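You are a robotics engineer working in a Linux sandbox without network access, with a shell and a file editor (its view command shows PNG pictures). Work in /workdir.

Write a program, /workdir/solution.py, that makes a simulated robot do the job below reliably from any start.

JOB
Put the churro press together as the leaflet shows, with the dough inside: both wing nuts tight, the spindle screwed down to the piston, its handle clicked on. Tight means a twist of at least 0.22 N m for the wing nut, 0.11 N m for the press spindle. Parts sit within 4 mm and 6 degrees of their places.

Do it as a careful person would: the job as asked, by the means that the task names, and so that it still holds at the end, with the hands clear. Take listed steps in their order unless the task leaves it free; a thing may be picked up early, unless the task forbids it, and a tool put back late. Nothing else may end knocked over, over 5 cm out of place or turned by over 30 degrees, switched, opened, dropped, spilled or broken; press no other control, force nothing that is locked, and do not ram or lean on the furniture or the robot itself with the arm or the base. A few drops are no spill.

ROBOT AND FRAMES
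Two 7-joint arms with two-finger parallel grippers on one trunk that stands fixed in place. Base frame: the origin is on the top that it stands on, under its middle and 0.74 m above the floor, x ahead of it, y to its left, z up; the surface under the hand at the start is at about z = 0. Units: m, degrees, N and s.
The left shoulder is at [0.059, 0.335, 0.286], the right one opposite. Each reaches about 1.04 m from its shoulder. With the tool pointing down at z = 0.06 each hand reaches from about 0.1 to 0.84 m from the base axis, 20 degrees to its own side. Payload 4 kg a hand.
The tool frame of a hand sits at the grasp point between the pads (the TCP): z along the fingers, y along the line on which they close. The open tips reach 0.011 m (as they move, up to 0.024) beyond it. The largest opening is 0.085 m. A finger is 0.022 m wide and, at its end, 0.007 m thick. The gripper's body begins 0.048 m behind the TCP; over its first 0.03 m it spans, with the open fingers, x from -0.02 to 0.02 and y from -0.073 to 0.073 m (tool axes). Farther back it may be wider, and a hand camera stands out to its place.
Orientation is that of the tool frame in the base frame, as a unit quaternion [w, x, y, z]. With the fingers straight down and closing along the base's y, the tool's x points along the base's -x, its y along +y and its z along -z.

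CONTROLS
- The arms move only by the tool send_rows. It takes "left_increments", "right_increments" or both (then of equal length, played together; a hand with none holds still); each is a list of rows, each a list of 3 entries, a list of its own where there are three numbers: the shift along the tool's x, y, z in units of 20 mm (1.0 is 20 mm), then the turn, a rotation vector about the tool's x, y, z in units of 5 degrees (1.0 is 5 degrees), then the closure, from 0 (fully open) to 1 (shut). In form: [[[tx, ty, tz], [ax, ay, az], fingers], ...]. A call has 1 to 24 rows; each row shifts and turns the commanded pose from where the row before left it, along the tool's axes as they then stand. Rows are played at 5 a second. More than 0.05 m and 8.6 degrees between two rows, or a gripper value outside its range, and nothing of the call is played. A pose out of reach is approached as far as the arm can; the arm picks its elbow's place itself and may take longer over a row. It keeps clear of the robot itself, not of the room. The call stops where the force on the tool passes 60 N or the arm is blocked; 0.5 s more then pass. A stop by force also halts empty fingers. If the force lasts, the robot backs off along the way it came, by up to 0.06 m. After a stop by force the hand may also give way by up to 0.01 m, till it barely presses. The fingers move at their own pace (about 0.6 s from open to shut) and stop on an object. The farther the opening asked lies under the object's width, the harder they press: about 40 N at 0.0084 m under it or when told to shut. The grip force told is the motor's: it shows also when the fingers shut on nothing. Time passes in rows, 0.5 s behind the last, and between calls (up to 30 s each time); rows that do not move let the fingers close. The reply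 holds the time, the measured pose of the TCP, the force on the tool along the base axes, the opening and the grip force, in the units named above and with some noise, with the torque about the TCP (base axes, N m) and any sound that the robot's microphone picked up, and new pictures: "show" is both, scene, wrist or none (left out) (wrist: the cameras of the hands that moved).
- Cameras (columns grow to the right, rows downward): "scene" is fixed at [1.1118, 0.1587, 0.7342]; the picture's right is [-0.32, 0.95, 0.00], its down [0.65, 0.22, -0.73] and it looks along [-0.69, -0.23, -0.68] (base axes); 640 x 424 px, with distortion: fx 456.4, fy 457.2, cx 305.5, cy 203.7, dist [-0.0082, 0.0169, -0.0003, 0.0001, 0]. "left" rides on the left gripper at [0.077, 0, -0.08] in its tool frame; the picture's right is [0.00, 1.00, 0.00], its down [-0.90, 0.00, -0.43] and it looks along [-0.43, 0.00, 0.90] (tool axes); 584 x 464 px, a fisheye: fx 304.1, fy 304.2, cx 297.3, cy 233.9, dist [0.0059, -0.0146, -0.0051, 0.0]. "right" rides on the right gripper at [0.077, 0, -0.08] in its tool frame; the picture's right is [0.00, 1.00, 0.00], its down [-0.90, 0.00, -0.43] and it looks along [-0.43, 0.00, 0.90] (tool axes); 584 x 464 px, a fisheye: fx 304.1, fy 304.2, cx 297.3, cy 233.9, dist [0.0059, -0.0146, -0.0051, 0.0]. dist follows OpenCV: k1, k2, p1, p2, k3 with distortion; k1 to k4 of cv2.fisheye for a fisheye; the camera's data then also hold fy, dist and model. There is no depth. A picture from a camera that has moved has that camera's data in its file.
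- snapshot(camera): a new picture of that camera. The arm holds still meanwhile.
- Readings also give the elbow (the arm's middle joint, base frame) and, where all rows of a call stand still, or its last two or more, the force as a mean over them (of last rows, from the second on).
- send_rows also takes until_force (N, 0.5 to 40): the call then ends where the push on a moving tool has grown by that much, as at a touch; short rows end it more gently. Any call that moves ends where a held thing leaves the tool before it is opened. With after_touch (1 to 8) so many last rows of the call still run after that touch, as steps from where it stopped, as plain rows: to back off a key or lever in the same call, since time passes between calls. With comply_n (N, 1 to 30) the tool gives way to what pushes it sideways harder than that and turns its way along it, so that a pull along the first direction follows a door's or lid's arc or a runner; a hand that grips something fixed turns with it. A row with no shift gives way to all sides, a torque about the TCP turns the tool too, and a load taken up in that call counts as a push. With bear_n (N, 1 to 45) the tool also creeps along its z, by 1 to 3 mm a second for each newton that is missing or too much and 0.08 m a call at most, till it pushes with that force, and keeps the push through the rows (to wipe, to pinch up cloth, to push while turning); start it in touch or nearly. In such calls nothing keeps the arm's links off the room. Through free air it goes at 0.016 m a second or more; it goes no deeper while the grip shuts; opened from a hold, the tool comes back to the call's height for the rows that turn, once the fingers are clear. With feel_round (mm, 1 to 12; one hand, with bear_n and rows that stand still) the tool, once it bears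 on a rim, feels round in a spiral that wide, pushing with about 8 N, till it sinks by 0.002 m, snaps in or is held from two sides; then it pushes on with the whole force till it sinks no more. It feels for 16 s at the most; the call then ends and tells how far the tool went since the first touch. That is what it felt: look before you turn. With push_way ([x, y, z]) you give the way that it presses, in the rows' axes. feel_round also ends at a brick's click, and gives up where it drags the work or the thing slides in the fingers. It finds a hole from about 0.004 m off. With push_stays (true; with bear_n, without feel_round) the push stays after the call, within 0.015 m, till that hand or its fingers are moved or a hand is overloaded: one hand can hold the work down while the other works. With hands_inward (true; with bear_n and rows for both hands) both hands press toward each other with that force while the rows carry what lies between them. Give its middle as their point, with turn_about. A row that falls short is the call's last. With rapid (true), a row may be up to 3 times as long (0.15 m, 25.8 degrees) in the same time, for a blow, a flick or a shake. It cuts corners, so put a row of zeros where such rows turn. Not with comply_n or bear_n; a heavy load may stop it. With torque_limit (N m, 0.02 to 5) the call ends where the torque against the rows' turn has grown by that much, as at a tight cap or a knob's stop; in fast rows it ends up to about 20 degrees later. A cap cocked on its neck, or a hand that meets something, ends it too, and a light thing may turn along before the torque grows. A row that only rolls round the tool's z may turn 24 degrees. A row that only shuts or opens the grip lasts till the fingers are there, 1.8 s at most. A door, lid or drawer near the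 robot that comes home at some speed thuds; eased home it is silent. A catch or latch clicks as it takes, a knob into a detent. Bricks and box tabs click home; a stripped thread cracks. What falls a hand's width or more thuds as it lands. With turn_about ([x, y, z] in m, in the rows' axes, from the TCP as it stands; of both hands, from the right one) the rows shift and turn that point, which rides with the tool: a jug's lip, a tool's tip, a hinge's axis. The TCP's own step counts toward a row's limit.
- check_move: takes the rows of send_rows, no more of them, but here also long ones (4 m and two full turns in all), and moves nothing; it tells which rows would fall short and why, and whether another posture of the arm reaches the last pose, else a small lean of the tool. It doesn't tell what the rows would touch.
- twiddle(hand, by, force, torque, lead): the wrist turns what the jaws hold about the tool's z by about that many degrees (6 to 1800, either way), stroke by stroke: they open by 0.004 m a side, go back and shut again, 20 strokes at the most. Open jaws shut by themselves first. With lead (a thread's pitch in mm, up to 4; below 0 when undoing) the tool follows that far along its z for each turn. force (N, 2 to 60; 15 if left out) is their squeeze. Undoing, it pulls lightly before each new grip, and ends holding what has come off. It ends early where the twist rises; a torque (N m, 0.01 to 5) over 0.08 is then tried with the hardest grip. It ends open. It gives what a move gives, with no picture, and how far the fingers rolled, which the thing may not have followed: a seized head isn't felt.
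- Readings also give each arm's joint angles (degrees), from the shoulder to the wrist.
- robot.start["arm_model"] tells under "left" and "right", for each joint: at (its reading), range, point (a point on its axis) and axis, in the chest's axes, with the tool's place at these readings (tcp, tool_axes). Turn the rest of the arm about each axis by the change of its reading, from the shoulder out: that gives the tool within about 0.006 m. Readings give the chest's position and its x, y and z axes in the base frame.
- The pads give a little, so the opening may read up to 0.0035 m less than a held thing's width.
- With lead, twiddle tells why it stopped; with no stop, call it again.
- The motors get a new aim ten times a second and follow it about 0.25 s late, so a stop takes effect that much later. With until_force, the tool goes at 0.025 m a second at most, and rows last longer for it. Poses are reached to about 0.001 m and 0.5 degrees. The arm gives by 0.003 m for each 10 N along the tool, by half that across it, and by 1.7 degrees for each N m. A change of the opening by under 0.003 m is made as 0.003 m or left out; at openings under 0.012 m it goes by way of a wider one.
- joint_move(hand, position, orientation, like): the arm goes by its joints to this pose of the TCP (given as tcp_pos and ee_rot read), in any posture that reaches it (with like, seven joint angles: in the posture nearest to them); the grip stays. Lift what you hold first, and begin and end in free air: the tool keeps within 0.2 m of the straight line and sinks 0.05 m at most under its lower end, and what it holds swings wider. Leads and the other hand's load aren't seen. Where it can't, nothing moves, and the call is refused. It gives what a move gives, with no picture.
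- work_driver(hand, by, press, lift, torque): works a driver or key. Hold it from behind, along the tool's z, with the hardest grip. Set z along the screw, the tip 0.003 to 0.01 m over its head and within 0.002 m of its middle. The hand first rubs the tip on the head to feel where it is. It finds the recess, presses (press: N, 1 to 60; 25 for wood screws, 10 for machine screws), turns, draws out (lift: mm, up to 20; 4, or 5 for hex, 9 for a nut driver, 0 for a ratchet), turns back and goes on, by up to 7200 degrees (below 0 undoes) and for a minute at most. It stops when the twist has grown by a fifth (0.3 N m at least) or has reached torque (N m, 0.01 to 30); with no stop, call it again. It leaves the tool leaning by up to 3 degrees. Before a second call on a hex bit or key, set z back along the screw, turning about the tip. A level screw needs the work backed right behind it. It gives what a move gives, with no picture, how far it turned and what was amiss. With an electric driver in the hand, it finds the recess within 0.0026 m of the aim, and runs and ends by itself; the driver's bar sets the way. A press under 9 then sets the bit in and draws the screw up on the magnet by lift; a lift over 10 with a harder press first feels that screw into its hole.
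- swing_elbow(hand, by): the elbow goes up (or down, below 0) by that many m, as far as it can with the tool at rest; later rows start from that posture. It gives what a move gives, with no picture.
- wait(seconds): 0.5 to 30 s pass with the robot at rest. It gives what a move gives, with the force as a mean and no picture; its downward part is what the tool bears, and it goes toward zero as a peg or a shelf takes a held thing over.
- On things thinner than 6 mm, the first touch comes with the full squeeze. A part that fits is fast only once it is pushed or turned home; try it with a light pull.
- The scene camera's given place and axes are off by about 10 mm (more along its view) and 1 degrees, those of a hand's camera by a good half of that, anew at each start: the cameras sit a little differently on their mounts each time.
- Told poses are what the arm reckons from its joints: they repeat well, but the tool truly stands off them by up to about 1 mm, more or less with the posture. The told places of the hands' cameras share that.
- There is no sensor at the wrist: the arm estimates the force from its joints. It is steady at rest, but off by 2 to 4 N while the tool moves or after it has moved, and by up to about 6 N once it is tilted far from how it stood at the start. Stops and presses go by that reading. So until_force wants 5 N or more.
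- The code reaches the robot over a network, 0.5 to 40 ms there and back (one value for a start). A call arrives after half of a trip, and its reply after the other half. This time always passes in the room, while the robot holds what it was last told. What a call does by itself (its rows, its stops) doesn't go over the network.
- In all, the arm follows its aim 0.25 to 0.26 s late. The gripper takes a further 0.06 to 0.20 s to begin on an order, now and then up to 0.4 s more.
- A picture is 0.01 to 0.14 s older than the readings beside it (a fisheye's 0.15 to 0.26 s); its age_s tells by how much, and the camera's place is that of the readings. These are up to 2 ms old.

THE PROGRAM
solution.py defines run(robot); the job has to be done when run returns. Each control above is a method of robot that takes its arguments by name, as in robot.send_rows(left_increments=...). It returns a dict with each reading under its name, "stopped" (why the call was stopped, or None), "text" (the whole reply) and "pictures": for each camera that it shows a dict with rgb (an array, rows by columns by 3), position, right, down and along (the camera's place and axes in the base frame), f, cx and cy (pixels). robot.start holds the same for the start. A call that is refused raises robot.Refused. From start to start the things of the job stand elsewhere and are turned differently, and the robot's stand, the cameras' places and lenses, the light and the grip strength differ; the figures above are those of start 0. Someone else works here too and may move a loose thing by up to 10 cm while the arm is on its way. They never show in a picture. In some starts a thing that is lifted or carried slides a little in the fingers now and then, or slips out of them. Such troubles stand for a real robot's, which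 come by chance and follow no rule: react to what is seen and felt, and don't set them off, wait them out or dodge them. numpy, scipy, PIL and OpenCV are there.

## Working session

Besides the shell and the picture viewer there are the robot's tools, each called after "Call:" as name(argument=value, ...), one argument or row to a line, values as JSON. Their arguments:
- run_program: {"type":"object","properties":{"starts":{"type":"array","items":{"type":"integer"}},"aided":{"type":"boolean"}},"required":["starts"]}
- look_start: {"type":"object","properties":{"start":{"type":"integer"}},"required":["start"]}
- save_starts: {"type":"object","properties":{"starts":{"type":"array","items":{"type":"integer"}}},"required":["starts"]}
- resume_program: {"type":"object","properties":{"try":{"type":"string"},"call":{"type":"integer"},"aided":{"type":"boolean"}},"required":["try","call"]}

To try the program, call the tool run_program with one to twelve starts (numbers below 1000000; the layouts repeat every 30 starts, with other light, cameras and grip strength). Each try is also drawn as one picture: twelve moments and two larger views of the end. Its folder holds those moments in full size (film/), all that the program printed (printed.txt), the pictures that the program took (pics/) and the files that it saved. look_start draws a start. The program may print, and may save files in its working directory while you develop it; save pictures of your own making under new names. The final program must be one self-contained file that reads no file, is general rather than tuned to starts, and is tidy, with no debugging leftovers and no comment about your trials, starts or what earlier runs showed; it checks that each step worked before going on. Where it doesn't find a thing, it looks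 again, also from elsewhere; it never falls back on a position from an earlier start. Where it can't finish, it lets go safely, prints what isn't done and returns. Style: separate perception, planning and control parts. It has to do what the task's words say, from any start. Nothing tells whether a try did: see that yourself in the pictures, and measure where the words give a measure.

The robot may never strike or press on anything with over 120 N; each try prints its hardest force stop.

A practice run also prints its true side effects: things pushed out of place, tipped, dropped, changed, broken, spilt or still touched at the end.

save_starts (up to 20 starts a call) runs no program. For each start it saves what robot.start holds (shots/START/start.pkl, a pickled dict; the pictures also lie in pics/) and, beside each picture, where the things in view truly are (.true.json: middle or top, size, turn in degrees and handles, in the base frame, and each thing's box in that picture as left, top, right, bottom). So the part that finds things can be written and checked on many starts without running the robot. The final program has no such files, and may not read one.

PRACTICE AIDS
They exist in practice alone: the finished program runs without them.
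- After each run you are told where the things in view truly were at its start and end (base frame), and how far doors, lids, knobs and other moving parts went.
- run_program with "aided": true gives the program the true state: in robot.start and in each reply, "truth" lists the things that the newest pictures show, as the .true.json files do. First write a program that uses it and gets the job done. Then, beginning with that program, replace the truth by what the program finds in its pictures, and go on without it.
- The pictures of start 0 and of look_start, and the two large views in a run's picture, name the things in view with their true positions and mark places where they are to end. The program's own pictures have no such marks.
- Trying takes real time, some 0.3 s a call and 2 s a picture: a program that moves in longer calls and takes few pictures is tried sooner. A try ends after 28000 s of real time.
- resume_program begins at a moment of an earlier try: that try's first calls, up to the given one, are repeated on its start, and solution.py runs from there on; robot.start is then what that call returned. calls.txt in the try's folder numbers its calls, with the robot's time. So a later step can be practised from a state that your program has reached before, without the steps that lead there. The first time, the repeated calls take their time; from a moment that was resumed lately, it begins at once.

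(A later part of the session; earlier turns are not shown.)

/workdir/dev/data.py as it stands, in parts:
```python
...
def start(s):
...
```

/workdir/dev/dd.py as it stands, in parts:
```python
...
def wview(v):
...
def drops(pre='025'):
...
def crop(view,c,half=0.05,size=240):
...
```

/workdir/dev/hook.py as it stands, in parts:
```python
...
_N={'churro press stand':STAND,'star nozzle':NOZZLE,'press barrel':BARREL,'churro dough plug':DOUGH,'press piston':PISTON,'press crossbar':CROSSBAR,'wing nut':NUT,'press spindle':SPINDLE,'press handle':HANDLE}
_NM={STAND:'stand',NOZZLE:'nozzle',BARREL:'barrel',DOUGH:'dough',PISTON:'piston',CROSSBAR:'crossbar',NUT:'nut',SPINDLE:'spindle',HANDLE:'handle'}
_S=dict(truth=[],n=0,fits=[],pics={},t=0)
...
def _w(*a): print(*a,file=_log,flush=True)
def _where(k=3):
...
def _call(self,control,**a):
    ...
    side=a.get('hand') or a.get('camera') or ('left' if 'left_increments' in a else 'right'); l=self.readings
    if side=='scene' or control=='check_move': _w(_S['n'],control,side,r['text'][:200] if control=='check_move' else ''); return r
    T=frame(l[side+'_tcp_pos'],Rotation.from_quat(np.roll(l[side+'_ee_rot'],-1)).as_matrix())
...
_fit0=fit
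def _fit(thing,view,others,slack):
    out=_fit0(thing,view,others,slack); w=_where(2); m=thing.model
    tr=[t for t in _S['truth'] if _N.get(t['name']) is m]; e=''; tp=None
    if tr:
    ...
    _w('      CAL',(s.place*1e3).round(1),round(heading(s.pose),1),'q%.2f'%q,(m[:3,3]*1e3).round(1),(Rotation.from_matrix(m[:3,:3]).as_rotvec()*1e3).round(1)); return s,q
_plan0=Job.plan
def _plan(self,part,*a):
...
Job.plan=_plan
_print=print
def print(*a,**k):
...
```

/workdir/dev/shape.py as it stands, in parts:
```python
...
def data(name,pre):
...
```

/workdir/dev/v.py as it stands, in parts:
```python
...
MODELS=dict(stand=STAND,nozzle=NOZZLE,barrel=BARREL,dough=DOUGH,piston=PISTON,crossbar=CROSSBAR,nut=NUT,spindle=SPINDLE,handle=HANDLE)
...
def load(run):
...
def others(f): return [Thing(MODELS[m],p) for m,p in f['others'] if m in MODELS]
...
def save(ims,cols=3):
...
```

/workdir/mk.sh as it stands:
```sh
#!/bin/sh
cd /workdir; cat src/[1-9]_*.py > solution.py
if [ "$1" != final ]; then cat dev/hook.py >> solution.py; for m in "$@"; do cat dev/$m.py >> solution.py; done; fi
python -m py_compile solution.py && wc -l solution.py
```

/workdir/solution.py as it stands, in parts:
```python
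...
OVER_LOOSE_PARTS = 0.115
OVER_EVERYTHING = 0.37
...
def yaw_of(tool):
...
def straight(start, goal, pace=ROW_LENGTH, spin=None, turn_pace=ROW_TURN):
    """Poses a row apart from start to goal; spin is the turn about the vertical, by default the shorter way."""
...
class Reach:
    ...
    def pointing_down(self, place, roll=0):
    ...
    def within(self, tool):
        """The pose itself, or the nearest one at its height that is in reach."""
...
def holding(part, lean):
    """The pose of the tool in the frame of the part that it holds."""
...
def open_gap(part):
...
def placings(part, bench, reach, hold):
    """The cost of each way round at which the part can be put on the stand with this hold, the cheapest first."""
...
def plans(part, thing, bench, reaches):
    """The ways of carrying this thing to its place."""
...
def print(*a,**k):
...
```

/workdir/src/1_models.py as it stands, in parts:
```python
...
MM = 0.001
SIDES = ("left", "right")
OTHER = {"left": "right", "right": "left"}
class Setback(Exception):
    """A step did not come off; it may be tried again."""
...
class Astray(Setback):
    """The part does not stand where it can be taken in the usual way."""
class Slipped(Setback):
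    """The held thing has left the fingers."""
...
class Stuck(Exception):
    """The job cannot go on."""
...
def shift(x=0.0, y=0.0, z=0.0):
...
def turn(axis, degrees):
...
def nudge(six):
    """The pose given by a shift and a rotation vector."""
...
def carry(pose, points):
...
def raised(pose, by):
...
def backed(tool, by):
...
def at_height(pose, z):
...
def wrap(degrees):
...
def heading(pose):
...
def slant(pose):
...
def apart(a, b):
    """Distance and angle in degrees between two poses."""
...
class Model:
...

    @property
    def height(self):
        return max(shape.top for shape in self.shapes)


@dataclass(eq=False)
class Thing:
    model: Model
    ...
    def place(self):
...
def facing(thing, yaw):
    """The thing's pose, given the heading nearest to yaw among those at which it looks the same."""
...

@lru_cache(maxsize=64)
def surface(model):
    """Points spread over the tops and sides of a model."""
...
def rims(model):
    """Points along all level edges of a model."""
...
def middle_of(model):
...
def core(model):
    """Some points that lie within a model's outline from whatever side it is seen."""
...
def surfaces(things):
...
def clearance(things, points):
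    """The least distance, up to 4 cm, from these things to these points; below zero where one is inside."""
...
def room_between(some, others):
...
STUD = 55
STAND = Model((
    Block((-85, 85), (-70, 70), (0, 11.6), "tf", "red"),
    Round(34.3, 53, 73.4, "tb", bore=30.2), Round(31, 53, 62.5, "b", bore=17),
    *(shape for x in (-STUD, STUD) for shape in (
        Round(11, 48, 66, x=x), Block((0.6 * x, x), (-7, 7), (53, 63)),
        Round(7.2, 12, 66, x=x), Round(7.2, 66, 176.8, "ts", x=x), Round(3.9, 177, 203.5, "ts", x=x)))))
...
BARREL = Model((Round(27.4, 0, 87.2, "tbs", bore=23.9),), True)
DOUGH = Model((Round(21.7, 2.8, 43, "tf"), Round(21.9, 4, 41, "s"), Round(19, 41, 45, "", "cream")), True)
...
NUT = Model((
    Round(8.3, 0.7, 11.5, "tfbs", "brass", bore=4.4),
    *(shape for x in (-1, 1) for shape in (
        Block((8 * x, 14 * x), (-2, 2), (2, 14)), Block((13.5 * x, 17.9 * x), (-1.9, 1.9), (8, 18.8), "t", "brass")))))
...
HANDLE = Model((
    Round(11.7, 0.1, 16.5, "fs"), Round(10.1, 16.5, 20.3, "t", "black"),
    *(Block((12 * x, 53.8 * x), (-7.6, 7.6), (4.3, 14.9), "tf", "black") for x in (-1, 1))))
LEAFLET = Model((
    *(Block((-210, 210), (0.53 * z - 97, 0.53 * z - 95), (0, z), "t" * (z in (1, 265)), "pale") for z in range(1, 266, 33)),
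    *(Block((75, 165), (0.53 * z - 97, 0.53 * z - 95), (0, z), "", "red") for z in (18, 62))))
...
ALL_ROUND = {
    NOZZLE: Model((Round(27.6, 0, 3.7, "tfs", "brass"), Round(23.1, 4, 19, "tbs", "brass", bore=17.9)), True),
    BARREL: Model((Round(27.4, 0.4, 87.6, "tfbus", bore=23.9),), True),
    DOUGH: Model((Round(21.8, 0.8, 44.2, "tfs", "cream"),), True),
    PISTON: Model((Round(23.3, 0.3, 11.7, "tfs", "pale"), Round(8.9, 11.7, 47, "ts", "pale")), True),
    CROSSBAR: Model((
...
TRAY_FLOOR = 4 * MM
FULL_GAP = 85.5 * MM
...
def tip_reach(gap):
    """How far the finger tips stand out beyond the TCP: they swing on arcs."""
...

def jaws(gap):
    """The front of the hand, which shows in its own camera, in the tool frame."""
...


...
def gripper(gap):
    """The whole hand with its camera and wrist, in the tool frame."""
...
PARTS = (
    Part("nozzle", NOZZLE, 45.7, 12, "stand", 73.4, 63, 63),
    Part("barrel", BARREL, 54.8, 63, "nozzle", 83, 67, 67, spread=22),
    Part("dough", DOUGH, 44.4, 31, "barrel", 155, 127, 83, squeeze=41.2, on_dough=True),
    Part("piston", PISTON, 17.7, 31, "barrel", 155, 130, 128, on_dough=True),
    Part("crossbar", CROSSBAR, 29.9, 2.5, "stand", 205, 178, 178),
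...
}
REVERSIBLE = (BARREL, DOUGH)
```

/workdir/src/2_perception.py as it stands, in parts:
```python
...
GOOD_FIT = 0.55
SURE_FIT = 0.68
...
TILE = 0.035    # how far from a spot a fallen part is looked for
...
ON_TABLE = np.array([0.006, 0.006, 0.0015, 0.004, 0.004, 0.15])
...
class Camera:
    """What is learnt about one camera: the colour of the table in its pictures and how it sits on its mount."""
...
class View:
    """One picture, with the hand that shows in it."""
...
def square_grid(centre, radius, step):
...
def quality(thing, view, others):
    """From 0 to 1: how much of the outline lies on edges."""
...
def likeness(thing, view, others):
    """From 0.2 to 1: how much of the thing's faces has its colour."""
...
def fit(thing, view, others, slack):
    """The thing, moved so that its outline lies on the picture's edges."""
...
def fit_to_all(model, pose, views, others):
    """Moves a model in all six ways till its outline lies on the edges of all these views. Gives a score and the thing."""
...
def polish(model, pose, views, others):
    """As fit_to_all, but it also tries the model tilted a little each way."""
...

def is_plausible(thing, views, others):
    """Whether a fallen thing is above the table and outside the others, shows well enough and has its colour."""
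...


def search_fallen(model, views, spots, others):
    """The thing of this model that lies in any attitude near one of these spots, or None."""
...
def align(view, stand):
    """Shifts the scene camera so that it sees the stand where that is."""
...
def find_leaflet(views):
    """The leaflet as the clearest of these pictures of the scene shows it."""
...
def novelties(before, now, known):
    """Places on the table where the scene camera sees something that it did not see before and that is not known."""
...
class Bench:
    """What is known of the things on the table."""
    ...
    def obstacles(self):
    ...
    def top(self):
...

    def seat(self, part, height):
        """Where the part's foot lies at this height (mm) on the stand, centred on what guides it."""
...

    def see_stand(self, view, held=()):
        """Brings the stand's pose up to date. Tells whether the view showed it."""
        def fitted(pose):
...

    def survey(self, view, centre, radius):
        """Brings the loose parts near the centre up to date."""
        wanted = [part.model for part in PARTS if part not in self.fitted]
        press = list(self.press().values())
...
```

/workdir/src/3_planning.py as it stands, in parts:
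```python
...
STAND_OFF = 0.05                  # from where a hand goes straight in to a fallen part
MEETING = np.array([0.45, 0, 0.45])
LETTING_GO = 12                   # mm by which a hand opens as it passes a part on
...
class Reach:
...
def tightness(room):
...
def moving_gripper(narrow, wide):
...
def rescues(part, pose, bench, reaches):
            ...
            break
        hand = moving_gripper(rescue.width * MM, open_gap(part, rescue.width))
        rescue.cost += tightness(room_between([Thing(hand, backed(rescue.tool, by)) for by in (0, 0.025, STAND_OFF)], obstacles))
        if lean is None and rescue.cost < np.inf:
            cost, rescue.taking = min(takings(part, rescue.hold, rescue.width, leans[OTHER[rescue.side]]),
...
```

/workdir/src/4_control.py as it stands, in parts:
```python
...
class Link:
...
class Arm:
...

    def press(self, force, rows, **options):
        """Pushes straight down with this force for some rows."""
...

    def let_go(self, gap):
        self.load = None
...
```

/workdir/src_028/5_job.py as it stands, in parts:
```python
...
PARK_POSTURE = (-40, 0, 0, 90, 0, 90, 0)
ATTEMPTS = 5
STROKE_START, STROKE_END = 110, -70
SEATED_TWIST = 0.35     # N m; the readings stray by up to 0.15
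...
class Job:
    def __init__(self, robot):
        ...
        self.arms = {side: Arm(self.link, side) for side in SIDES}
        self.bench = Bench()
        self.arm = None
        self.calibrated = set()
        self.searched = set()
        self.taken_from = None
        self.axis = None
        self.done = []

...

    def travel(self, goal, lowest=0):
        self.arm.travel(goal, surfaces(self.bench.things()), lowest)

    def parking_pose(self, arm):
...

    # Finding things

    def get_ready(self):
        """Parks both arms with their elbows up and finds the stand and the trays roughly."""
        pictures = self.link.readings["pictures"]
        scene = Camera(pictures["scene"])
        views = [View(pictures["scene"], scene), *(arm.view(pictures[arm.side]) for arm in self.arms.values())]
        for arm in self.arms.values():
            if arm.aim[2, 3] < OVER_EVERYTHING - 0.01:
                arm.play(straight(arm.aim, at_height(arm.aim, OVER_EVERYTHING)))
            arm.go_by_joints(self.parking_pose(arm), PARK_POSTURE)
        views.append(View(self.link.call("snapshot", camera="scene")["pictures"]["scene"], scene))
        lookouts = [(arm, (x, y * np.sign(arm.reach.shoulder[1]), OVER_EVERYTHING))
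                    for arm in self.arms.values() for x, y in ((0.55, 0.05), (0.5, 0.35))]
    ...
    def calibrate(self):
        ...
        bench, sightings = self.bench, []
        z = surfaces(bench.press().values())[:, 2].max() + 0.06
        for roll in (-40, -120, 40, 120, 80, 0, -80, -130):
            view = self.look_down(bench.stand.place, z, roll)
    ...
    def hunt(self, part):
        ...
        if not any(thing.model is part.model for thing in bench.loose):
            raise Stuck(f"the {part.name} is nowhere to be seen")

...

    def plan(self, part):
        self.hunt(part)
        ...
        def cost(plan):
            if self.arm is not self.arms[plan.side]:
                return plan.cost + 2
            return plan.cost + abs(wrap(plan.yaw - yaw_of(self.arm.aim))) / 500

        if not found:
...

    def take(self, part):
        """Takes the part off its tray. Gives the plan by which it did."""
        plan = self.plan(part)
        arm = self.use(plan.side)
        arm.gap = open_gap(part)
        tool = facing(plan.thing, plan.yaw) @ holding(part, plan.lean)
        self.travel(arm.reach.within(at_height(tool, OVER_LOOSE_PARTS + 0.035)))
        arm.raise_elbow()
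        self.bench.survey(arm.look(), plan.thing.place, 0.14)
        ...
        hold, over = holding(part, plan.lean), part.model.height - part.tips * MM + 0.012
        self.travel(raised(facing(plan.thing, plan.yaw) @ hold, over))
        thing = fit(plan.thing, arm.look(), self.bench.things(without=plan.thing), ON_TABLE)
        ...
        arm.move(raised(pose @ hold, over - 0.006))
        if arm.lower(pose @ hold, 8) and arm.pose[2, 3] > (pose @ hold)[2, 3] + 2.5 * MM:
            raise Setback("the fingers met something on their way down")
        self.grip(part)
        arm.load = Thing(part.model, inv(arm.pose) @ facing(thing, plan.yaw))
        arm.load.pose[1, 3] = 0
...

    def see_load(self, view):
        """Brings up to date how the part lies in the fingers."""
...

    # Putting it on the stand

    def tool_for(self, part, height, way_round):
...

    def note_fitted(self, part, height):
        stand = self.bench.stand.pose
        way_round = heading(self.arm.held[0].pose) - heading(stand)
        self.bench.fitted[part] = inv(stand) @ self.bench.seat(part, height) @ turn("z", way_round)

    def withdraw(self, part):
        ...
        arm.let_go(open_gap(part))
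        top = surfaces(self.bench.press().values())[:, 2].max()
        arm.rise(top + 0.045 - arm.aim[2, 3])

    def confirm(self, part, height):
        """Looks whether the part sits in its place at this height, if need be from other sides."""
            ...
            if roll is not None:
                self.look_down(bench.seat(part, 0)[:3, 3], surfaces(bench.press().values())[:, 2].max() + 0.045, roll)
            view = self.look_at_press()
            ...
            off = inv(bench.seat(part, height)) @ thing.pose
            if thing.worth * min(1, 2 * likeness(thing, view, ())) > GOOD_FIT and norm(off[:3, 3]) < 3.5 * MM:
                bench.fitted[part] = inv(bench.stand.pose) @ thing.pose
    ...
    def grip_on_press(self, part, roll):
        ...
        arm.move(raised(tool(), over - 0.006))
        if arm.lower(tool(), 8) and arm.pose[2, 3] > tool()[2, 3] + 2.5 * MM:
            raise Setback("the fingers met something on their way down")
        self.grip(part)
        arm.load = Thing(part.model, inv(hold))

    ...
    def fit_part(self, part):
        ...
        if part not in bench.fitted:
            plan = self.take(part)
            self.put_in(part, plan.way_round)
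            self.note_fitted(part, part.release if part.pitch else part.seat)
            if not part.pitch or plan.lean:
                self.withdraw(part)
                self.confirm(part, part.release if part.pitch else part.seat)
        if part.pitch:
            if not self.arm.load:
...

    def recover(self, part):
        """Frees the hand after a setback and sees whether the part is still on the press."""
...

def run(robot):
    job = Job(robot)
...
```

```bash
cd /workdir; python - <<'E'
def sub(s,a,b,n=1):
    assert s.count(a)>=1,a
    assert n!=1 or s.count(a)==1,(a,s.count(a))
    return s.replace(a,b)
p='src/5_job.py'; s=open(p).read()
s=sub(s,'ATTEMPTS = 5\n','MEETING_POSTURE = (0, 20, 0, 90, -50, 80, 0)\nATTEMPTS = 7\n')
s=sub(s,'''        self.bench = Bench()
        self.arm = None
        self.calibrated = set()
        self.searched = set()
        self.taken_from = None
        self.axis = None
''','''        self.bench = Bench([arm.reach.shoulder for arm in self.arms.values()])
        self.scene = Camera(robot.start["pictures"]["scene"])
        self.scenes = []          # pictures from before anything was moved; in the last the arms are parked
        self.arm = None           # the arm that is not parked
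        self.calibrated = set()
        self.searched = set()
        self.astray = set()       # models of which one may have fallen
        self.trail = []           # places where the part in work has been
        self.chosen = None
        self.failed = []
        self.taken_from = None
        self.axis = None
''')
s=sub(s,'''    def travel(self, goal, lowest=0):
        self.arm.travel(goal, surfaces(self.bench.things()), lowest)
''','''    def travel(self, goal):
        self.arm.follow(self.arm.route(goal, self.bench.obstacles()))
''')
s=sub(s,'''    # Finding things
''','''    # Finding things

    def look_at_scene(self):
        self.park()
        for arm in self.arms.values():
            if arm.aim[2, 3] < OVER_EVERYTHING - 0.01:
                arm.play(straight(arm.aim, at_height(arm.aim, OVER_EVERYTHING)))
            arm.go_by_joints(self.parking_pose(arm), PARK_POSTURE)
        return View(self.link.call("snapshot", camera="scene")["pictures"]["scene"], self.scene)
''')
s=sub(s,'''        scene = Camera(pictures["scene"])
        views = [View(pictures["scene"], scene), *(arm.view(pictures[arm.side]) for arm in self.arms.values())]
        for arm in self.arms.values():
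            if arm.aim[2, 3] < OVER_EVERYTHING - 0.01:
                arm.play(straight(arm.aim, at_height(arm.aim, OVER_EVERYTHING)))
            arm.go_by_joints(self.parking_pose(arm), PARK_POSTURE)
        views.append(View(self.link.call("snapshot", camera="scene")["pictures"]["scene"], scene))
''','''        views = [arm.view(pictures[arm.side]) for arm in self.arms.values()]
        self.scenes = [View(pictures["scene"], self.scene), self.look_at_scene()]
        views += self.scenes
''')
s=sub(s,'''        z = surfaces(bench.press().values())[:, 2].max() + 0.06
''','''        z = bench.top() + 0.06
''')
s=sub(s,'''raise Stuck(f"the {part.name} is nowhere to be seen")''','''raise Astray("it is not on a tray")''')
a=s.index('    def plan(self, part):'); b=s.index('    def take(self, part):')
s=s[:a]+'''    def choose(self, found):
        """The cheapest of these plans that its arm can follow; that arm becomes the working one."""
        def cost(plan):
            gaps = [apart(plan.tool, failed.tool) for failed in self.failed if failed.side == plan.side]
            tries = sum(distance < 0.03 and angle < 25 for distance, angle in gaps)
            ready = self.arm is self.arms[plan.side]
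            return plan.cost + 5 * tries + (abs(wrap(yaw_of(plan.tool) - yaw_of(self.arm.aim))) / 500 if ready else 2)

        found = sorted(found, key=cost)[:40]
        for self.chosen in sorted(found, key=lambda plan: plan.side != found[0].side):
            arm = self.use(self.chosen.side)
            if arm.can_follow(arm.route(self.chosen.tool, self.bench.obstacles())):
                return self.chosen
        raise Astray("neither hand gets at it")

    def plan(self, part):
        self.hunt(part)
        things = [thing for thing in self.bench.loose if thing.model is part.model]
        self.trail += [thing.place for thing in things]
        return self.choose([plan for thing in things for plan in plans(part, thing, self.bench, self.reaches)])

'''+s[b:]
s=sub(s,'''        self.bench = Bench([arm.reach.shoulder for arm in self.arms.values()])
''','''        self.reaches = {side: arm.reach for side, arm in self.arms.items()}
        self.bench = Bench([reach.shoulder for reach in self.reaches.values()])
''')
s=sub(s,'''        """Takes the part off its tray. Gives the plan by which it did."""
        plan = self.plan(part)
        arm = self.use(plan.side)
        arm.gap = open_gap(part)
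        tool = facing(plan.thing, plan.yaw) @ holding(part, plan.lean)
        self.travel(arm.reach.within(at_height(tool, OVER_LOOSE_PARTS + 0.035)))
''','''        """Takes the part off its tray. Gives the way round at which it is to go on the stand."""
        plan, arm = self.plan(part), self.arm
        arm.gap = open_gap(part)
        self.travel(arm.reach.within(at_height(plan.tool, OVER_LOOSE_PARTS + 0.035)))
''')
s=sub(s,'''        plan = self.plan(part)
        arm = self.use(plan.side)
        arm.gap = open_gap(part)
''','''        plan, arm = self.plan(part), self.arm
        arm.gap = open_gap(part)
''')
s=sub(s,'''raised(facing(plan.thing, plan.yaw) @ hold, over)''','''raised(plan.tool, over)''')
s=sub(s,'''        if arm.lower(pose @ hold, 8) and arm.pose[2, 3] > (pose @ hold)[2, 3] + 2.5 * MM:
            raise Setback("the fingers met something on their way down")
        self.grip(part)
''','''        arm.reach_in(pose @ hold)
        arm.grip(part)
''')
s=sub(s,'''        if arm.lower(tool(), 8) and arm.pose[2, 3] > tool()[2, 3] + 2.5 * MM:
            raise Setback("the fingers met something on their way down")
        self.grip(part)
''','''        arm.reach_in(tool())
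        arm.grip(part)
''')
s=sub(s,'''                self.grip(part)
''','''                arm.grip(part)
''')
a=s.index('        return plan\n\n    def grip(self'); b=s.index('    def see_load(self')
s=s[:a]+'        return plan.way_round\n\n'+s[b:]
s=sub(s,'''    # Putting it on the stand
''','''    # Fetching a part that has fallen

    def look_about(self, spot):
        """Pictures of a spot from three sides, from as near as the things around it allow."""
        arm, views = self.use(self.easiest_side((*spot, 0.15))), []
        for roll in (-110, 0, 110):
            z = 0.135
            while z < OVER_EVERYTHING and room_between(
                    [Thing(gripper(FULL_GAP), arm.reach.within(arm.reach.pointing_down((*spot, z), roll)))],
                    self.bench.obstacles()) < 0.035:
                z += 0.015
            with suppress(Setback):
                views.append(self.look_down(spot, z, roll))
        return views

    def likely_spots(self, part):
        """Where the part has been and where the scene has changed, then the stand, then all round its last place."""
        bench, view = self.bench, self.look_at_scene()
        align(view, bench.stand)
        bench.leaflet = [find_leaflet([view, *self.scenes])]
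        last = (self.trail or [bench.stand.place])[-1][:2]
        clues = [*novelties(self.scenes[-1], view, bench.things()), *(place[:2] for place in self.trail),
                 *(thing.place[:2] for thing in bench.loose if thing.model is part.model)]
        around = square_grid(last, 4 * TILE, 4 * TILE).reshape(-1, 2)
        spots = []
        for spot in [*sorted(clues, key=lambda clue: norm(clue - last)), bench.stand.place[:2], *around]:
            if norm(spot - last) < 0.6 and all(norm(spot - other) > TILE for other in spots):
                spots.append(spot)
        return spots

    def rummage(self, part):
        """Finds the part in whatever attitude. Gives it with the pictures that show it."""
        bench = self.bench
        for spot in self.likely_spots(part):
            views = self.look_about(spot)
            places = [(*spot + corner, TRAY_FLOOR) for corner in product((-TILE, TILE), repeat=2)]
            if views and norm(spot - bench.stand.place[:2]) <= TILE:
                bench.see_stand(views[-1])
                places = bench.resting_places()
            thing = search_fallen(ALL_ROUND[part.model], views, np.array(places), bench.press().values())
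            if thing:
                bench.loose = [other for other in bench.loose if clearance([other], carry(thing.pose, core(thing.model))) > 0]
                return thing, views
        self.astray.discard(part.model)
        raise Setback("it is nowhere to be seen")

    def retrieve(self, part):
        """Picks up a part that may have fallen. Gives the way round at which it is to go on the stand."""
        bench = self.bench
        for side in set(SIDES) - self.calibrated:
            self.use(side)
        thing, views = self.rummage(part)
        if part.model in REVERSIBLE and slant(thing.pose) > 90:
            thing.pose = thing.pose @ shift(z=part.model.height) @ turn("x", 180)
        self.trail.append(thing.place)
        bench.survey(views[len(views) // 2], thing.place, 0.14, without=thing)
        rescue, arm = self.choose(rescues(part, thing.pose, bench, self.reaches)), self.arm
        arm.gap = open_gap(part, rescue.width)
        self.travel(backed(rescue.tool, STAND_OFF))
        view = arm.look()
        thing = fit_to_all(thing.model, thing.pose, [*views, view], bench.press().values())[1]
        if quality(thing, view, bench.press().values()) < 0.4:
            raise Setback("it is not where it was")
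        tool = shift(*(thing.pose @ rescue.hold)[:2, 3] - rescue.aimed[:2]) @ rescue.tool
        arm.move(backed(tool, 0.03))
        arm.reach_in(tool)
        arm.grip(part, rescue.width)
        arm.load = Thing(part.model, inv(rescue.hold))
        self.taken_from = arm.held[0].pose
        arm.move(backed(tool, STAND_OFF))
        if rescue.taking is not None:
            self.hand_over(part, rescue)
            self.taken_from = shift(*self.trail[0][:2], TRAY_FLOOR) @ turn("z", heading(self.arm.held[0].pose))
        self.see_load(self.arm.look())
        return min(placings(part, bench, self.arm.reach, inv(self.arm.load.pose)), default=(0, 0))[1]

    def meet(self, part, rescue, giver, taker):
        """Brings the two hands before each other, high over the table."""
        for pose in meetings(part, rescue):
            with suppress(Refusal):
                giver.go_by_joints(pose @ rescue.hold, MEETING_POSTURE)
                taker.go_by_joints(backed(pose @ rescue.taking, 0.12), MEETING_POSTURE)
                if taker.can_follow(straight(taker.aim, pose @ rescue.taking, 0.02)):
                    return
                taker.go_by_joints(self.parking_pose(taker), PARK_POSTURE)
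        raise Setback("the hands do not get to each other")

    def hand_over(self, part, rescue):
        """Passes the held part to the other hand, which takes it the right way up."""
        giver, taker = self.arm, self.arms[OTHER[rescue.side]]
        self.travel(self.parking_pose(giver))
        taker.gap, taking = open_gap(part), rescue.taking
        try:
            self.meet(part, rescue, giver, taker)
            views = [giver.look()]
            for distance in (0.08, 0.045):
                taker.move(backed(giver.held[0].pose @ taking, distance))
                views.append(taker.look())
                thing = fit_pinched(giver.held[0], giver.pose, views, [giver.hand])
                giver.load = Thing(part.model, inv(giver.pose) @ thing.pose)
            taker.move(backed(thing.pose @ taking, 0.035))
            taker.reach_in(thing.pose @ taking)
            taker.grip(part)
            giver.let_go((rescue.width + LETTING_GO) * MM)
            taker.load, self.arm = Thing(part.model, inv(taking)), taker
        finally:
            for arm in sorted((giver, taker), key=lambda arm: bool(arm.load)):
                if not arm.load:
                    arm.set_fingers(max(arm.gap, open_gap(part) * (arm is taker)))
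                if norm(arm.aim[:3, 3] - MEETING) < 0.1:
                    arm.play(straight(arm.aim, backed(arm.aim, 0.08), 0.02))
                arm.go_by_joints(self.parking_pose(arm), PARK_POSTURE)

    # Putting it on the stand
''')
s=sub(s,'''    def note_fitted(self, part, height):
        stand = self.bench.stand.pose
        way_round = heading(self.arm.held[0].pose) - heading(stand)
''','''    def note_fitted(self, part, height, thing=None):
        stand = self.bench.stand.pose
        way_round = heading((thing or self.arm.held[0]).pose) - heading(stand)
''')
s=sub(s,'''        top = surfaces(self.bench.press().values())[:, 2].max()
        arm.rise(top + 0.045 - arm.aim[2, 3])
''','''        arm.rise(self.bench.top() + 0.045 - arm.aim[2, 3])
''')
s=sub(s,'''surfaces(bench.press().values())[:, 2].max() + 0.045''','''bench.top() + 0.045''')
s=sub(s,'''def confirm(self, part, height):''','''def confirm(self, part, height, least=GOOD_FIT):''')
s=sub(s,'''likeness(thing, view, ())) > GOOD_FIT''','''likeness(thing, view, ())) > least''')
s=sub(s,'''            plan = self.take(part)
            self.put_in(part, plan.way_round)
            self.note_fitted(part, part.release if part.pitch else part.seat)
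            if not part.pitch or plan.lean:
                self.withdraw(part)
                self.confirm(part, part.release if part.pitch else part.seat)
''','''            fallen = part.model in self.astray
            self.put_in(part, self.retrieve(part) if fallen else self.take(part))
            self.note_fitted(part, part.rest)
            if fallen or not part.pitch or slant(self.arm.aim) < 176:
                self.withdraw(part)
                self.confirm(part, part.rest)
''')
a=s.index('    def recover(self, part):'); b=s.index('def run(robot):')
s=s[:a]+'''    def free_hand(self, part):
        arm = self.arm
        if arm.load and part not in self.bench.fitted:
            arm.rise(0.02)
            self.put_back(part)
        arm.let_go(max(open_gap(part), arm.gap, min(FULL_GAP, arm.reading("finger_gap") + 0.01)))
        arm.rise(0.05)

    def recover(self, part, setback):
        """Frees the hand after a setback and sees whether the part is on the press or has to be searched for."""
        bench = self.bench
        self.failed += [self.chosen] * bool(self.chosen)
        for _ in range(3):
            try:
                if self.arm:
                    self.free_hand(part)
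                break
            except Setback as trouble:
                setback = trouble if isinstance(trouble, Slipped) else setback
        astray, least = isinstance(setback, (Astray, Slipped)), GOOD_FIT
        if isinstance(setback, Slipped):
            self.trail.append(setback.thing.place)
            if part not in bench.fitted and norm((setback.thing.pose - bench.seat(part, 0))[:2, 3]) < 0.06:
                self.note_fitted(part, part.rest, setback.thing)
                least = SURE_FIT
        if part in bench.fitted:
            try:
                self.confirm(part, bench.fitted[part][2, 3] / MM, least)
                return
            except Setback:
                del bench.fitted[part]
                self.trail.append(bench.stand.place)
                astray = True
        if astray:
            self.astray.add(part.model)

    def run(self):
        self.get_ready()
        for part in PARTS:
            self.trail, self.failed = [], []
            for _ in range(ATTEMPTS):
                try:
                    self.fit_part(part)
                    break
                except Setback as setback:
                    print(f"{part.name}: {setback}")
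                    self.recover(part, setback)
            else:
                raise Stuck(f"the {part.name} could not be fitted")
            self.done.append(part)
            print(f"{part.name}: done")


'''+s[b:]
open(p,'w').write(s)

p='src/1_models.py'; s=open(p).read()
s=sub(s,'''    @property
    def ways_round(self):''','''    @property
    def rest(self):
        """The height at which it comes to rest when it is let go."""
        return self.release if self.pitch else self.seat

    @property
    def ways_round(self):''')
open(p,'w').write(s)

p='src/4_control.py'; s=open(p).read()
s=sub(s,'''    def press(self, force''','''    def reach_in(self, goal):
        """Goes slowly to where the open fingers stand round a part."""
        if self.lower(goal, 8) and (inv(self.pose) @ goal)[2, 3] > 2.5 * MM:
            raise Setback("the fingers met something on their way in")

    def press(self, force''')
s=sub(s,'''    def let_go(self, gap):''','''    def grip(self, part, width=None):
        """Shuts the fingers on the part; on a soft one in short steps, as they overshoot after a long one."""
        for extra in (10, 4.5) if part.squeeze else ():
            self.set_fingers((part.squeeze + extra) * MM)
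        gap = self.set_fingers(part.squeeze * MM)
        if part.squeeze:
            self.rest()
            if self.reading("grasp_force") < 0.6:
                raise Setback("the fingers feel nothing")
        elif not -4 < gap / MM - (width or part.width) < 2:
            raise Setback(f"the fingers closed to {gap / MM:.1f} mm")

    def let_go(self, gap):''')
open(p,'w').write(s)

p='src/2_perception.py'; s=open(p).read()
s=sub(s,'''def is_plausible(''','''def fit_pinched(thing, tool, views, others):
    """A part in another hand, which may have swivelled between the pads. It is left as it is if no fit is good."""
    model, pads = ALL_ROUND[thing.model], tool @ shift(z=0.012)
    fits = [fit_to_all(model, pads @ turn("y", degrees) @ inv(pads) @ thing.pose, views, others) for degrees in (0, -15, 15, -30, 30)]
    found = polish(model, max(fits, key=lambda entry: entry[0])[1].pose, views, others)[1]
    return found if found.worth > GOOD_FIT else thing


def is_plausible(''')
s=sub(s,'''    def seat(self, part, height):''','''    def resting_places(self):
        """Points on and around the press where a fallen part may have come to rest."""
        low = np.insert(square_grid((0, 0), 2 * TILE, 2 * TILE).reshape(-1, 2), 2, 0.008, 1)
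        high = [(x * MM, 0, z) for x in (-STUD, 0, STUD) for z in np.arange(0.065, self.top(), 0.03)]
        return carry(self.stand.pose, [*low, *high])

    def seat(self, part, height):''')
s=sub(s,'''    def survey(self, view, centre, radius):
        """Brings the loose parts near the centre up to date."""
''','''    def survey(self, view, centre, radius):
        """Brings the loose parts near the centre up to date."""
''')
open(p,'w').write(s)

p='src/5_job.py'; s=open(p).read()
s=sub(s,'''                bench.loose = [other for other in bench.loose if clearance([other], carry(thing.pose, core(thing.model))) > 0]
''','''                bench.survey(views[len(views) // 2], thing.place, 0.14)
                bench.loose = [other for other in bench.loose if clearance([other], carry(thing.pose, core(thing.model))) > 2 * MM]
''')
s=sub(s,'''        bench.survey(views[len(views) // 2], thing.place, 0.14, without=thing)
''','')
s=sub(s,'''        view = arm.look()
        thing = fit_to_all(thing.model, thing.pose, [*views, view], bench.press().values())[1]
        if quality(thing, view, bench.press().values()) < 0.4:
            raise Setback("it is not where it was")
        tool = shift(*(thing.pose @ rescue.hold)[:2, 3] - rescue.aimed[:2]) @ rescue.tool
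''','''        view, press = arm.look(), bench.press().values()
        seen = fit(thing, view, press, ON_TABLE[[0, 0, 0, 3, 3, 3]] / 2)
        if seen.worth < 0.45:
            raise Setback("it is not where it was")
        tool = shift(*(seen.pose - thing.pose)[:2, 3]) @ rescue.tool
''')
open(p,'w').write(s)
E
./mk.sh final; python -m pyflakes solution.py 2>&1 | head; tail -n +60 dev/m1.txt; cat dev/m1neg.txt
```

```text
1990 solution.py
python3.13: No module named pyflakes
 7 1:7   spindle  z 73 tilt  26 ->   24 err  0.9 q0.61 12s
15 20:6  spindle  z  4 tilt   0 ->    3 err  3.3 q0.77 12s
23 24:7  spindle  z 12 tilt   9 ->   10s
30 26:7  spindle  z-10 tilt  78 ->   79 err  0.5 q0.78 12s
39 28:7  spindle  z  9 tilt  22 ->   11s
48 29:7  spindle  z 70 tilt  24 ->   18 err  4.1 q0.65 12s
57 3:7   spindle  z -3 tilt 105 ->  102 err  2.5 q0.75 12s
65 8:6   spindle  z -5 tilt  99 ->  101 err  0.4 q0.78 11s
 1 1:1   barrel   z 67 tilt   0 -> crossbar  18s
10 20:1  barrel   z 67 tilt   0 -> spindle 156 err 12.6 q0.46 near press barrel 13 11s
17 24:1  barrel   z -1 tilt  90 -> spindle  94 err 31.0 q0.55 near press barrel 31 11s
```

```bash
cd /workdir/dev; cat > m2.py <<'E'
"""rescue plans for the found poses"""
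from dd import *; import data
D=[r for r in drops() if r['truth'] and len(r['views'])==3]; F=pickle.load(open('m1.pkl','rb'))
for k in sorted(F,key=lambda k:D[k]['model']):
    r=D[k]; pose=F[k]
    if pose is None or (len(sys.argv)>1 and r['model'] not in sys.argv[1:]): continue
    if r['truth']['tilt']<8 and r['truth']['foot_top_z'][0]<0.01 and k%3: continue
    d,T=data.start(int(r['id'].split(':')[0])%30); R={h:Reach(np.array(d['arm_model'][h]['point'][1])+d['chest position']) for h in SIDES}
    b=Bench([x.shoulder for x in R.values()]); part=[p for p in PARTS if p.model is MODELS[r['model']]][0]
    b.stand=[Thing(STAND,p) for n,p in r['bench'] if n=='stand'][0]; b.loose=[t for t in (Thing(MODELS[n],p) for n,p in r['bench'] if n!='stand') if norm(t.place-pose[:3,3])>0.02]
    lf=[t for t in T if t['name']=='leaflet'][0]; b.leaflet=[Thing(LEAFLET,shift(*lf['centre'][:2])@turn('z',lf['yaw']))]
    object.__setattr__(part,'guide','stand')
    if part.model in REVERSIBLE and slant(pose)>90: pose=pose@shift(z=part.model.height)@turn('x',180)
    t0=time.time(); c=rescues(part,pose,b,R); s=f"{k:2d} {r['id']:5s} {r['model']:8s} z{pose[2,3]*1e3:3.0f} tilt {slant(pose):3.0f} n{len(c)}"
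    if c:
        x=min(c,key=lambda x:x.cost); s+=f" {x.side} cost {x.cost:.1f} w{x.width} tilt {180-slant(x.tool):.0f} askew {apart(x.tool,pose@x.hold)[1]:.0f} tipz {carry(x.tool,(0,0,tip_reach(x.width*MM)))[2]*1e3:.0f}"
        if x.taking is not None: s+=f" OVER {slant(inv(x.hold)@x.taking):.0f} lean {180-slant(x.taking):.0f} room {1e3*room_between([Thing(gripper(x.width*MM),x.hold)],[Thing(gripper(open_gap(part)),x.taking)]):.0f}"
    print(s,f"{time.time()-t0:.0f}s",flush=True)
E
export OMP_NUM_THREADS=1 OPENBLAS_NUM_THREADS=1; timeout 570 python m2.py
```

```text
 1 1:1   barrel   z 67 tilt   1 n40 left cost 0.0 w54.8 tilt 1 askew 0 tipz 130 1s
10 20:1  barrel   z 67 tilt   2 n40 right cost 0.1 w54.8 tilt 1 askew 2 tipz 130 1s
17 24:1  barrel   z 31 tilt  89 n40 right cost 8.5 w54.8 tilt 1 askew 1 tipz 22 OVER 90 lean 0 room 27 14s
33 28:1  barrel   z 27 tilt  90 n40 left cost 8.0 w54.8 tilt 0 askew 1 tipz 17 OVER 90 lean 0 room 22 14s
42 29:1  barrel   z 71 tilt  21 n23 left cost 4.9 w54.8 tilt 4 askew 7 tipz 133 6s
51 3:1   barrel   z  8 tilt  13 n40 left cost 0.6 w54.8 tilt 13 askew 1 tipz 70 1s
60 8:1   barrel   z  4 tilt   0 n40 right cost 0.0 w54.8 tilt 0 askew 0 tipz 67 1s
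13 20:4  crossbar z 20 tilt  13 n21 left cost 8.4 w29.9 tilt 20 askew 4 tipz 24 5s
20 24:4  crossbar z 23 tilt 171 n40 right cost 11.2 w29.9 tilt 7 askew 6 tipz 6 OVER 180 lean 0 room 12 3s
27 26:4  crossbar z 30 tilt  99 n36 left cost 10.9 w14 tilt 17 askew 10 tipz 18 OVER 90 lean 0 room 13 7s
36 28:4  crossbar z  3 tilt   1 n15 left cost 0.0 w29.9 tilt 0 askew 1 tipz 6 1s
45 29:4  crossbar z 11 tilt  10 n11 left cost 1.6 w29.9 tilt 6 askew 8 tipz 14 3s
54 3:4   crossbar z 16 tilt  89 n40 right cost 8.9 w14 tilt 14 askew 1 tipz 7 OVER 90 lean 0 room 13 5s
 2 1:2   dough    z 25 tilt  90 n40 right cost 9.6 w44.4 tilt 0 askew 7 tipz 15 OVER 90 lean 0 room 12 19s
11 20:2  dough    z 25 tilt  90 n40 right cost 11.0 w44.4 tilt 15 askew 5 tipz 16 OVER 107 lean 8 room 12 14s
18 24:2  dough    z  3 tilt   0 n40 left cost 0.0 w44.4 tilt 0 askew 0 tipz 34 1s
25 26:2  dough    z 20 tilt  88 n36 left cost 20.4 w44.4 tilt 2 askew 2 tipz 18 OVER 90 lean 0 room 13 21s
43 29:2  dough    z -3 tilt   1 n40 right cost 0.0 w44.4 tilt 1 askew 0 tipz 28 1s
52 3:2   dough    z 20 tilt  89 n40 left cost 8.8 w44.4 tilt 1 askew 1 tipz 10 OVER 90 lean 0 room 12 19s
31 26:8  handle   z208 tilt   6 n27 right cost 0.4 w24 tilt 4 askew 5 tipz 211 5s
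58 3:8   handle   z 11 tilt  20 n2 left cost 12.8 w24 tilt 1 askew 13 tipz 16 5s
66 8:7   handle   z  3 tilt   1 n12 right cost 0.0 w24 tilt 1 askew 0 tipz 6 1s
32 28:0  nozzle   z 26 tilt 150 n40 right cost 10.8 w55.2 tilt 0 askew 1 tipz 14 OVER 150 lean 0 room 13 3s
 5 1:5   nut      z 19 tilt 134 n2 left cost 18.6 w38 tilt 1 askew 0 tipz 7 OVER 135 lean 0 room 7 1s
 6 1:6   nut      z200 tilt   2 n18 left cost 8.4 w16.7 tilt 1 askew 2 tipz 203 6s
14 20:5  nut      z 17 tilt 131 n4 left cost 14.1 w38 tilt 4 askew 1 tipz 5 OVER 135 lean 0 room 7 0s
21 24:5  nut      z200 tilt   3 n0 6s
22 24:6  nut      z  7 tilt  89 n0 0s
29 26:6  nut      z199 tilt   2 n18 left cost 9.2 w16.7 tilt 1 askew 2 tipz 202 6s
38 28:6  nut      z 23 tilt  94 n0 0s
47 29:6  nut      z 18 tilt 130 n2 left cost 14.1 w38 tilt 5 askew 1 tipz 7 OVER 135 lean 0 room 7 0s
56 3:6   nut      z 11 tilt  91 n0 0s
63 8:4   nut      z 14 tilt  15 n0 1s
 3 1:3   piston   z  5 tilt   2 n40 left cost 0.0 w17.7 tilt 2 askew 0 tipz 36 1s
12 20:3  piston   z 24 tilt 110 n40 left cost 10.9 w46.6 tilt 5 askew 6 tipz 12 OVER 105 lean 0 room 13 22s
19 24:3  piston   z 11 tilt  28 n40 right cost 3.2 w17.7 tilt 4 askew 3 tipz 42 1s
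35 28:3  piston   z 24 tilt 112 n0 1s
44 29:3  piston   z113 tilt 136 n40 right cost 14.2 w46.6 tilt 2 askew 10 tipz 98 OVER 135 lean 0 room 14 14s
 7 1:7   spindle  z 80 tilt  24 n40 left cost 6.3 w29.6 tilt 4 askew 14 tipz 126 1s
15 20:6  spindle  z  3 tilt   3 n40 left cost 1.1 w29.6 tilt 5 askew 0 tipz 49 1s
30 26:7  spindle  z  6 tilt  79 n32 right cost 12.4 w11.7 tilt 11 askew 0 tipz 5 OVER 90 lean 0 room 11 15s
48 29:7  spindle  z 73 tilt  18 n39 right cost 7.4 w29.6 tilt 6 askew 15 tipz 119 2s
57 3:7   spindle  z 29 tilt 102 n40 left cost 10.7 w11.7 tilt 18 askew 7 tipz 15 OVER 120 lean 0 room 17 18s
65 8:6   spindle  z 25 tilt 101 n40 left cost 10.3 w11.7 tilt 4 askew 4 tipz 10 OVER 105 lean 0 room 11 21s
```

```bash
cd /workdir/dev; cat > m3.py <<'E'
from dd import *
D=[r for r in drops() if r['truth'] and len(r['views'])==3]; F=pickle.load(open('m1.pkl','rb')); ims=[]
for k in (5,22,38,56):
    r=D[k]; p=F[k]; print(k,'up in own frame',p[2,:3].round(2),'origin z',(p[2,3]*1e3).round(1),'wing tips z',(carry(p,[(.019,0,.014),(-.019,0,.014),(.0165,0,.019),(-.0165,0,.019)])[:,2]*1e3).round(1),'low',(carry(p,rims(ALL_ROUND[NUT]))[:,2].min()*1e3).round(1))
    for v in r['views']: ims.append(crop(wview(v),r['truth']['centre'],0.028,200)[0])
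save(ims,6)
E
python m3.py; cat m1neg.txt | awk '{print}' | grep -E "q0\.[6-9]"; wc -l m1neg.txt
```

```text
5 up in own frame [-0.   -0.72 -0.69] origin z 19.3 wing tips z [9.6 9.6 6.2 6.2] low 4.4
22 up in own frame [0.44 0.9  0.01] origin z 7.4 wing tips z [16.  -0.7 15.   0.4] low -2.5
38 up in own frame [ 0.44  0.89 -0.06] origin z 23.0 wing tips z [30.5 13.7 29.1 14.5] low 11.7
56 up in own frame [ 0.39  0.92 -0.01] origin z 11.1 wing tips z [18.3  3.6 17.3  4.5] low 1.7
 4 1:4   crossbar z  4 tilt   0 -> spindle 103 err 115.4 q0.64 near press handle 17 11s
13 20:4  crossbar z  4 tilt  13 -> handle 179 err 53.7 q0.69 near press handle 4 37s
45 29:4  crossbar z  4 tilt   6 -> handle 172 err 116.1 q0.89 near press handle 2 39s
54 3:4   crossbar z  0 tilt  90 -> dough  88 err 48.3 q0.92 near churro dough plug 2 17s
41 29:0  nozzle   z  4 tilt   0 -> nut  90 err  8.2 q0.72 near star nozzle 8 41s
47 m1neg.txt
```

View /workdir/pics/t.png

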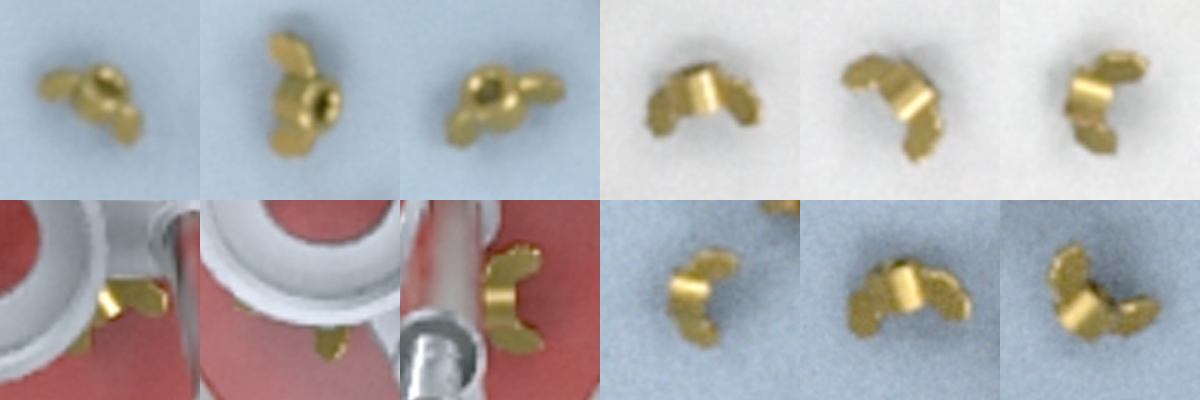

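```bash
cd /workdir; python - <<'E'
def sub(s,a,b):
    assert s.count(a)==1,(a,s.count(a))
    return s.replace(a,b)
p='src/3_planning.py'; s=open(p).read()
s=sub(s,'''        hand = moving_gripper(rescue.width * MM, open_gap(part, rescue.width))
        rescue.cost += tightness(room_between([Thing(hand, backed(rescue.tool, by)) for by in (0, 0.025, STAND_OFF)], obstacles))
''','''        opened = [Thing(gripper(open_gap(part, rescue.width)), backed(rescue.tool, by)) for by in (0, 0.025, STAND_OFF)]
        shut = [Thing(jaws(rescue.width * MM), rescue.tool)]
        rescue.cost += tightness(min(room_between(opened, obstacles), room_between(shut, obstacles) + 6 * MM))
''')
open(p,'w').write(s)
p='src/1_models.py'; s=open(p).read()
s=sub(s,'''def jaws(gap):''','''@lru_cache(maxsize=64)
def jaws(gap):''')
s=sub(s,'''REVERSIBLE = (BARREL, DOUGH)''','''REVERSIBLE = (BARREL, DOUGH, HANDLE)''')
open(p,'w').write(s)
p='dev/hook.py'; s=open(p).read()
a=s.index('_plan0=Job.plan'); b=s.index('_print=print')
s=s[:a]+'''_choose0=Job.choose
def _choose(self,found):
    p=_choose0(self,found)
    _w(f'      PLAN {p.side} cost {p.cost:.1f} of {len(found)} best {min(x.cost for x in found):.1f} tilt {180-slant(p.tool):.0f} yaw {yaw_of(p.tool):.0f} at {(p.tool[:3,3]*1e3).round()}', f'way {p.way_round}' if isinstance(p,Plan) else f'w{p.width} over {p.taking is not None and round(slant(inv(p.hold)@p.taking))}'); return p
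Job.choose=_choose
for _m,_a in ALL_ROUND.items(): _NM[_a]=_NM[_m]
def _vs(thing):
    m=[k for k,a in ALL_ROUND.items() if thing.model in(k,a)][0]; c=carry(thing.pose,middle_of(ALL_ROUND[m])); tr=[t for t in _S['truth'] if _N.get(t['name']) is m]
    s=f"{_NM[m]} q{thing.worth:.2f} at {(c*1e3).round()} tilt {slant(thing.pose):.0f}"
    if tr: t=min(tr,key=lambda t:norm(c-t['centre'])); s+=f" TRUE tilt {t['tilt']} err {((c-t['centre'])*1e3).round(1)}"
    return s
def _keep(kind,views,**k):
    _S.setdefault('kept',[]).append(dict(kind=kind,n=_S['n'],truth=_S['truth'],views=[dict(pic=dict(v.picture,rgb=cv2.imencode('.png',v.picture['rgb'])[1]),hand=v.hand and v.hand.pose,gap=v.hand and 2*v.hand.model.shapes[3].low[1],mount=v.camera.mount.copy(),white=v.camera.white) for v in views],**k))
    pickle.dump(_S['kept'],open('kept.pkl','wb'))
_sf0=search_fallen
def search_fallen(model,views,spots,others):
    t0=time.time(); _S['quiet']=1; t=_sf0(model,views,spots,others); _S['quiet']=0
    _w('      SEARCH',len(views),'views',len(spots),'tiles at',(spots.mean(0)*1e3).round(),'->',t and _vs(t),f'{time.time()-t0:.0f}s')
    _keep('search',views,model=_NM[model],spots=spots,others=[(_NM[o.model],o.pose) for o in others],pose=t and t.pose); return t
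_fp0=fit_pinched
def fit_pinched(thing,tool,views,others):
    _S['quiet']=1; t=_fp0(thing,tool,views,others); _S['quiet']=0; d=apart(t.pose,thing.pose)
    _w('      PINCHED',_vs(t),f'moved {d[0]*1e3:.1f} {d[1]:.0f}'); _keep('pinched',views,model=_NM[thing.model],guess=thing.pose,tool=tool,giver_gap=2*others[0].model.shapes[3].low[1],pose=t.pose); return t
_ls0=Job.likely_spots
def _ls(self,part):
    r=_ls0(self,part); _w('      SPOTS',[(x*1e3).round().astype(int).tolist() for x in r[:7]],'leaflet',[((l.place[:2]*1e3).round(),round(heading(l.pose))) for l in self.bench.leaflet],[(t['name'][-8:],t['centre'],t.get('yaw') if t['name']=='leaflet' else t['tilt']) for t in _S['truth'] if t['name']=='leaflet' or _N.get(t['name']) is part.model]); return r
Job.likely_spots=_ls
'''+s[b:]
s=s.replace("    out=_fit0(thing,view,others,slack); w=_where(2); m=thing.model\n","    if _S.get('quiet'): return _fit0(thing,view,others,slack)\n    out=_fit0(thing,view,others,slack); w=_where(2); m=thing.model\n")
s=s.replace("_w(_S['n'],control,side,r['text'][:200] if control=='check_move' else '')","_w(_S['n'],control,side,r['text'][:150] if control=='check_move' else '')")
open(p,'w').write(s)
E
cat > dev/tumble.py <<'E'


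# ---- practice only: drops parts from a tilted hand ----
_take0=Job.take
def _take(self,part):
    way=_take0(self,part); k=PARTS.index(part)
    if 'rng' not in _S:
        _S['rng']=np.random.default_rng(int(self.scenes[0].picture['rgb'].sum())+SEED); _S['todo']=set(_S['rng'].choice(CHOICE,HOW_MANY,replace=False).tolist()); _w('      TODO',_S['todo'])
    if k not in _S['todo']: return way
    _S['todo'].discard(k); rng=_S['rng']; arm=self.arm
    if rng.random()<PLAIN: _S['drop']=int(rng.integers(4,26)); return way
    lf=[t for t in self.link.robot.start['truth'] if t['name']=='leaflet']; obst=self.bench.things()+[Thing(LEAFLET,shift(*t['centre'][:2])@turn('z',t['yaw'])) for t in lf]
    self.travel(at_height(arm.aim,0.16+0.04*(part.model is BARREL)))
    for _ in range(200):
        a=rng.uniform(0,6.3); r=np.radians(rng.uniform(60,85))*np.array([np.cos(a),np.sin(a),0]); goal=shift(*rng.uniform(-0.03,0.03,2))@arm.aim@nudge([0,0,0,*r]); poses=straight(arm.aim,goal)
        if min(room_between([Thing(gripper(0.06),p)],obst) for p in poses[::-3])>0.02 and surfaces([Thing(gripper(0.06),goal)])[:,2].min()>0.05 and arm.can_follow(poses): break
    back=arm.aim; arm.follow(poses); lost=arm.held[0]; arm.let_go(FULL_GAP); arm.rest(4); arm.follow(straight(arm.aim,back)); _w('      DROP tilted at',(lost.place*1e3).round())
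    raise Slipped(lost)
Job.take=_take
E
cat > dev/inject.py <<'E'


# ---- practice only: opens the fingers at a given row of a carry ----
_play0=Arm.play
def _play(self,poses,**o):
    k=_S.get('drop')
    if k is None or not self.load: return _play0(self,poses,**o)
    if o: k=0; poses=[self.aim]*3
    if k>=len(poses): _S['drop']=k-len(poses); return _play0(self,poses,**o)
    _S['drop']=None; poses=poses[:k+3]
    while len(poses)>24: _play0(self,poses[:10]); poses=poses[10:]; k-=10
    rows=self.rows(poses); self.gap=min(FULL_GAP,self.reading('finger_gap')+0.02)
    for r in list(rows.values())[0][k:]: r[2]=float(np.clip(1-self.gap/FULL_GAP,0,1))
    self.link.call('send_rows',**rows); self.aim=poses[-1]; lost,self.load=self.held[0],None; self.rest(3); _w('      DROP at',(poses[min(k,len(poses)-1)][:3,3]*1e3).round())
    raise Slipped(lost)
Arm.play=_play
E
echo "SEED,CHOICE,HOW_MANY,PLAIN=0,[0,1,2,3],3,0
PARTS=PARTS[:4]" > dev/cfg.py; ./mk.sh fast inject tumble cfg; wc -l dev/m1neg.txt;  grep -E "q0\.[6-9]" dev/m1neg.txt | tail -n +6
```

```text
2125 solution.py
56 dev/m1neg.txt
```

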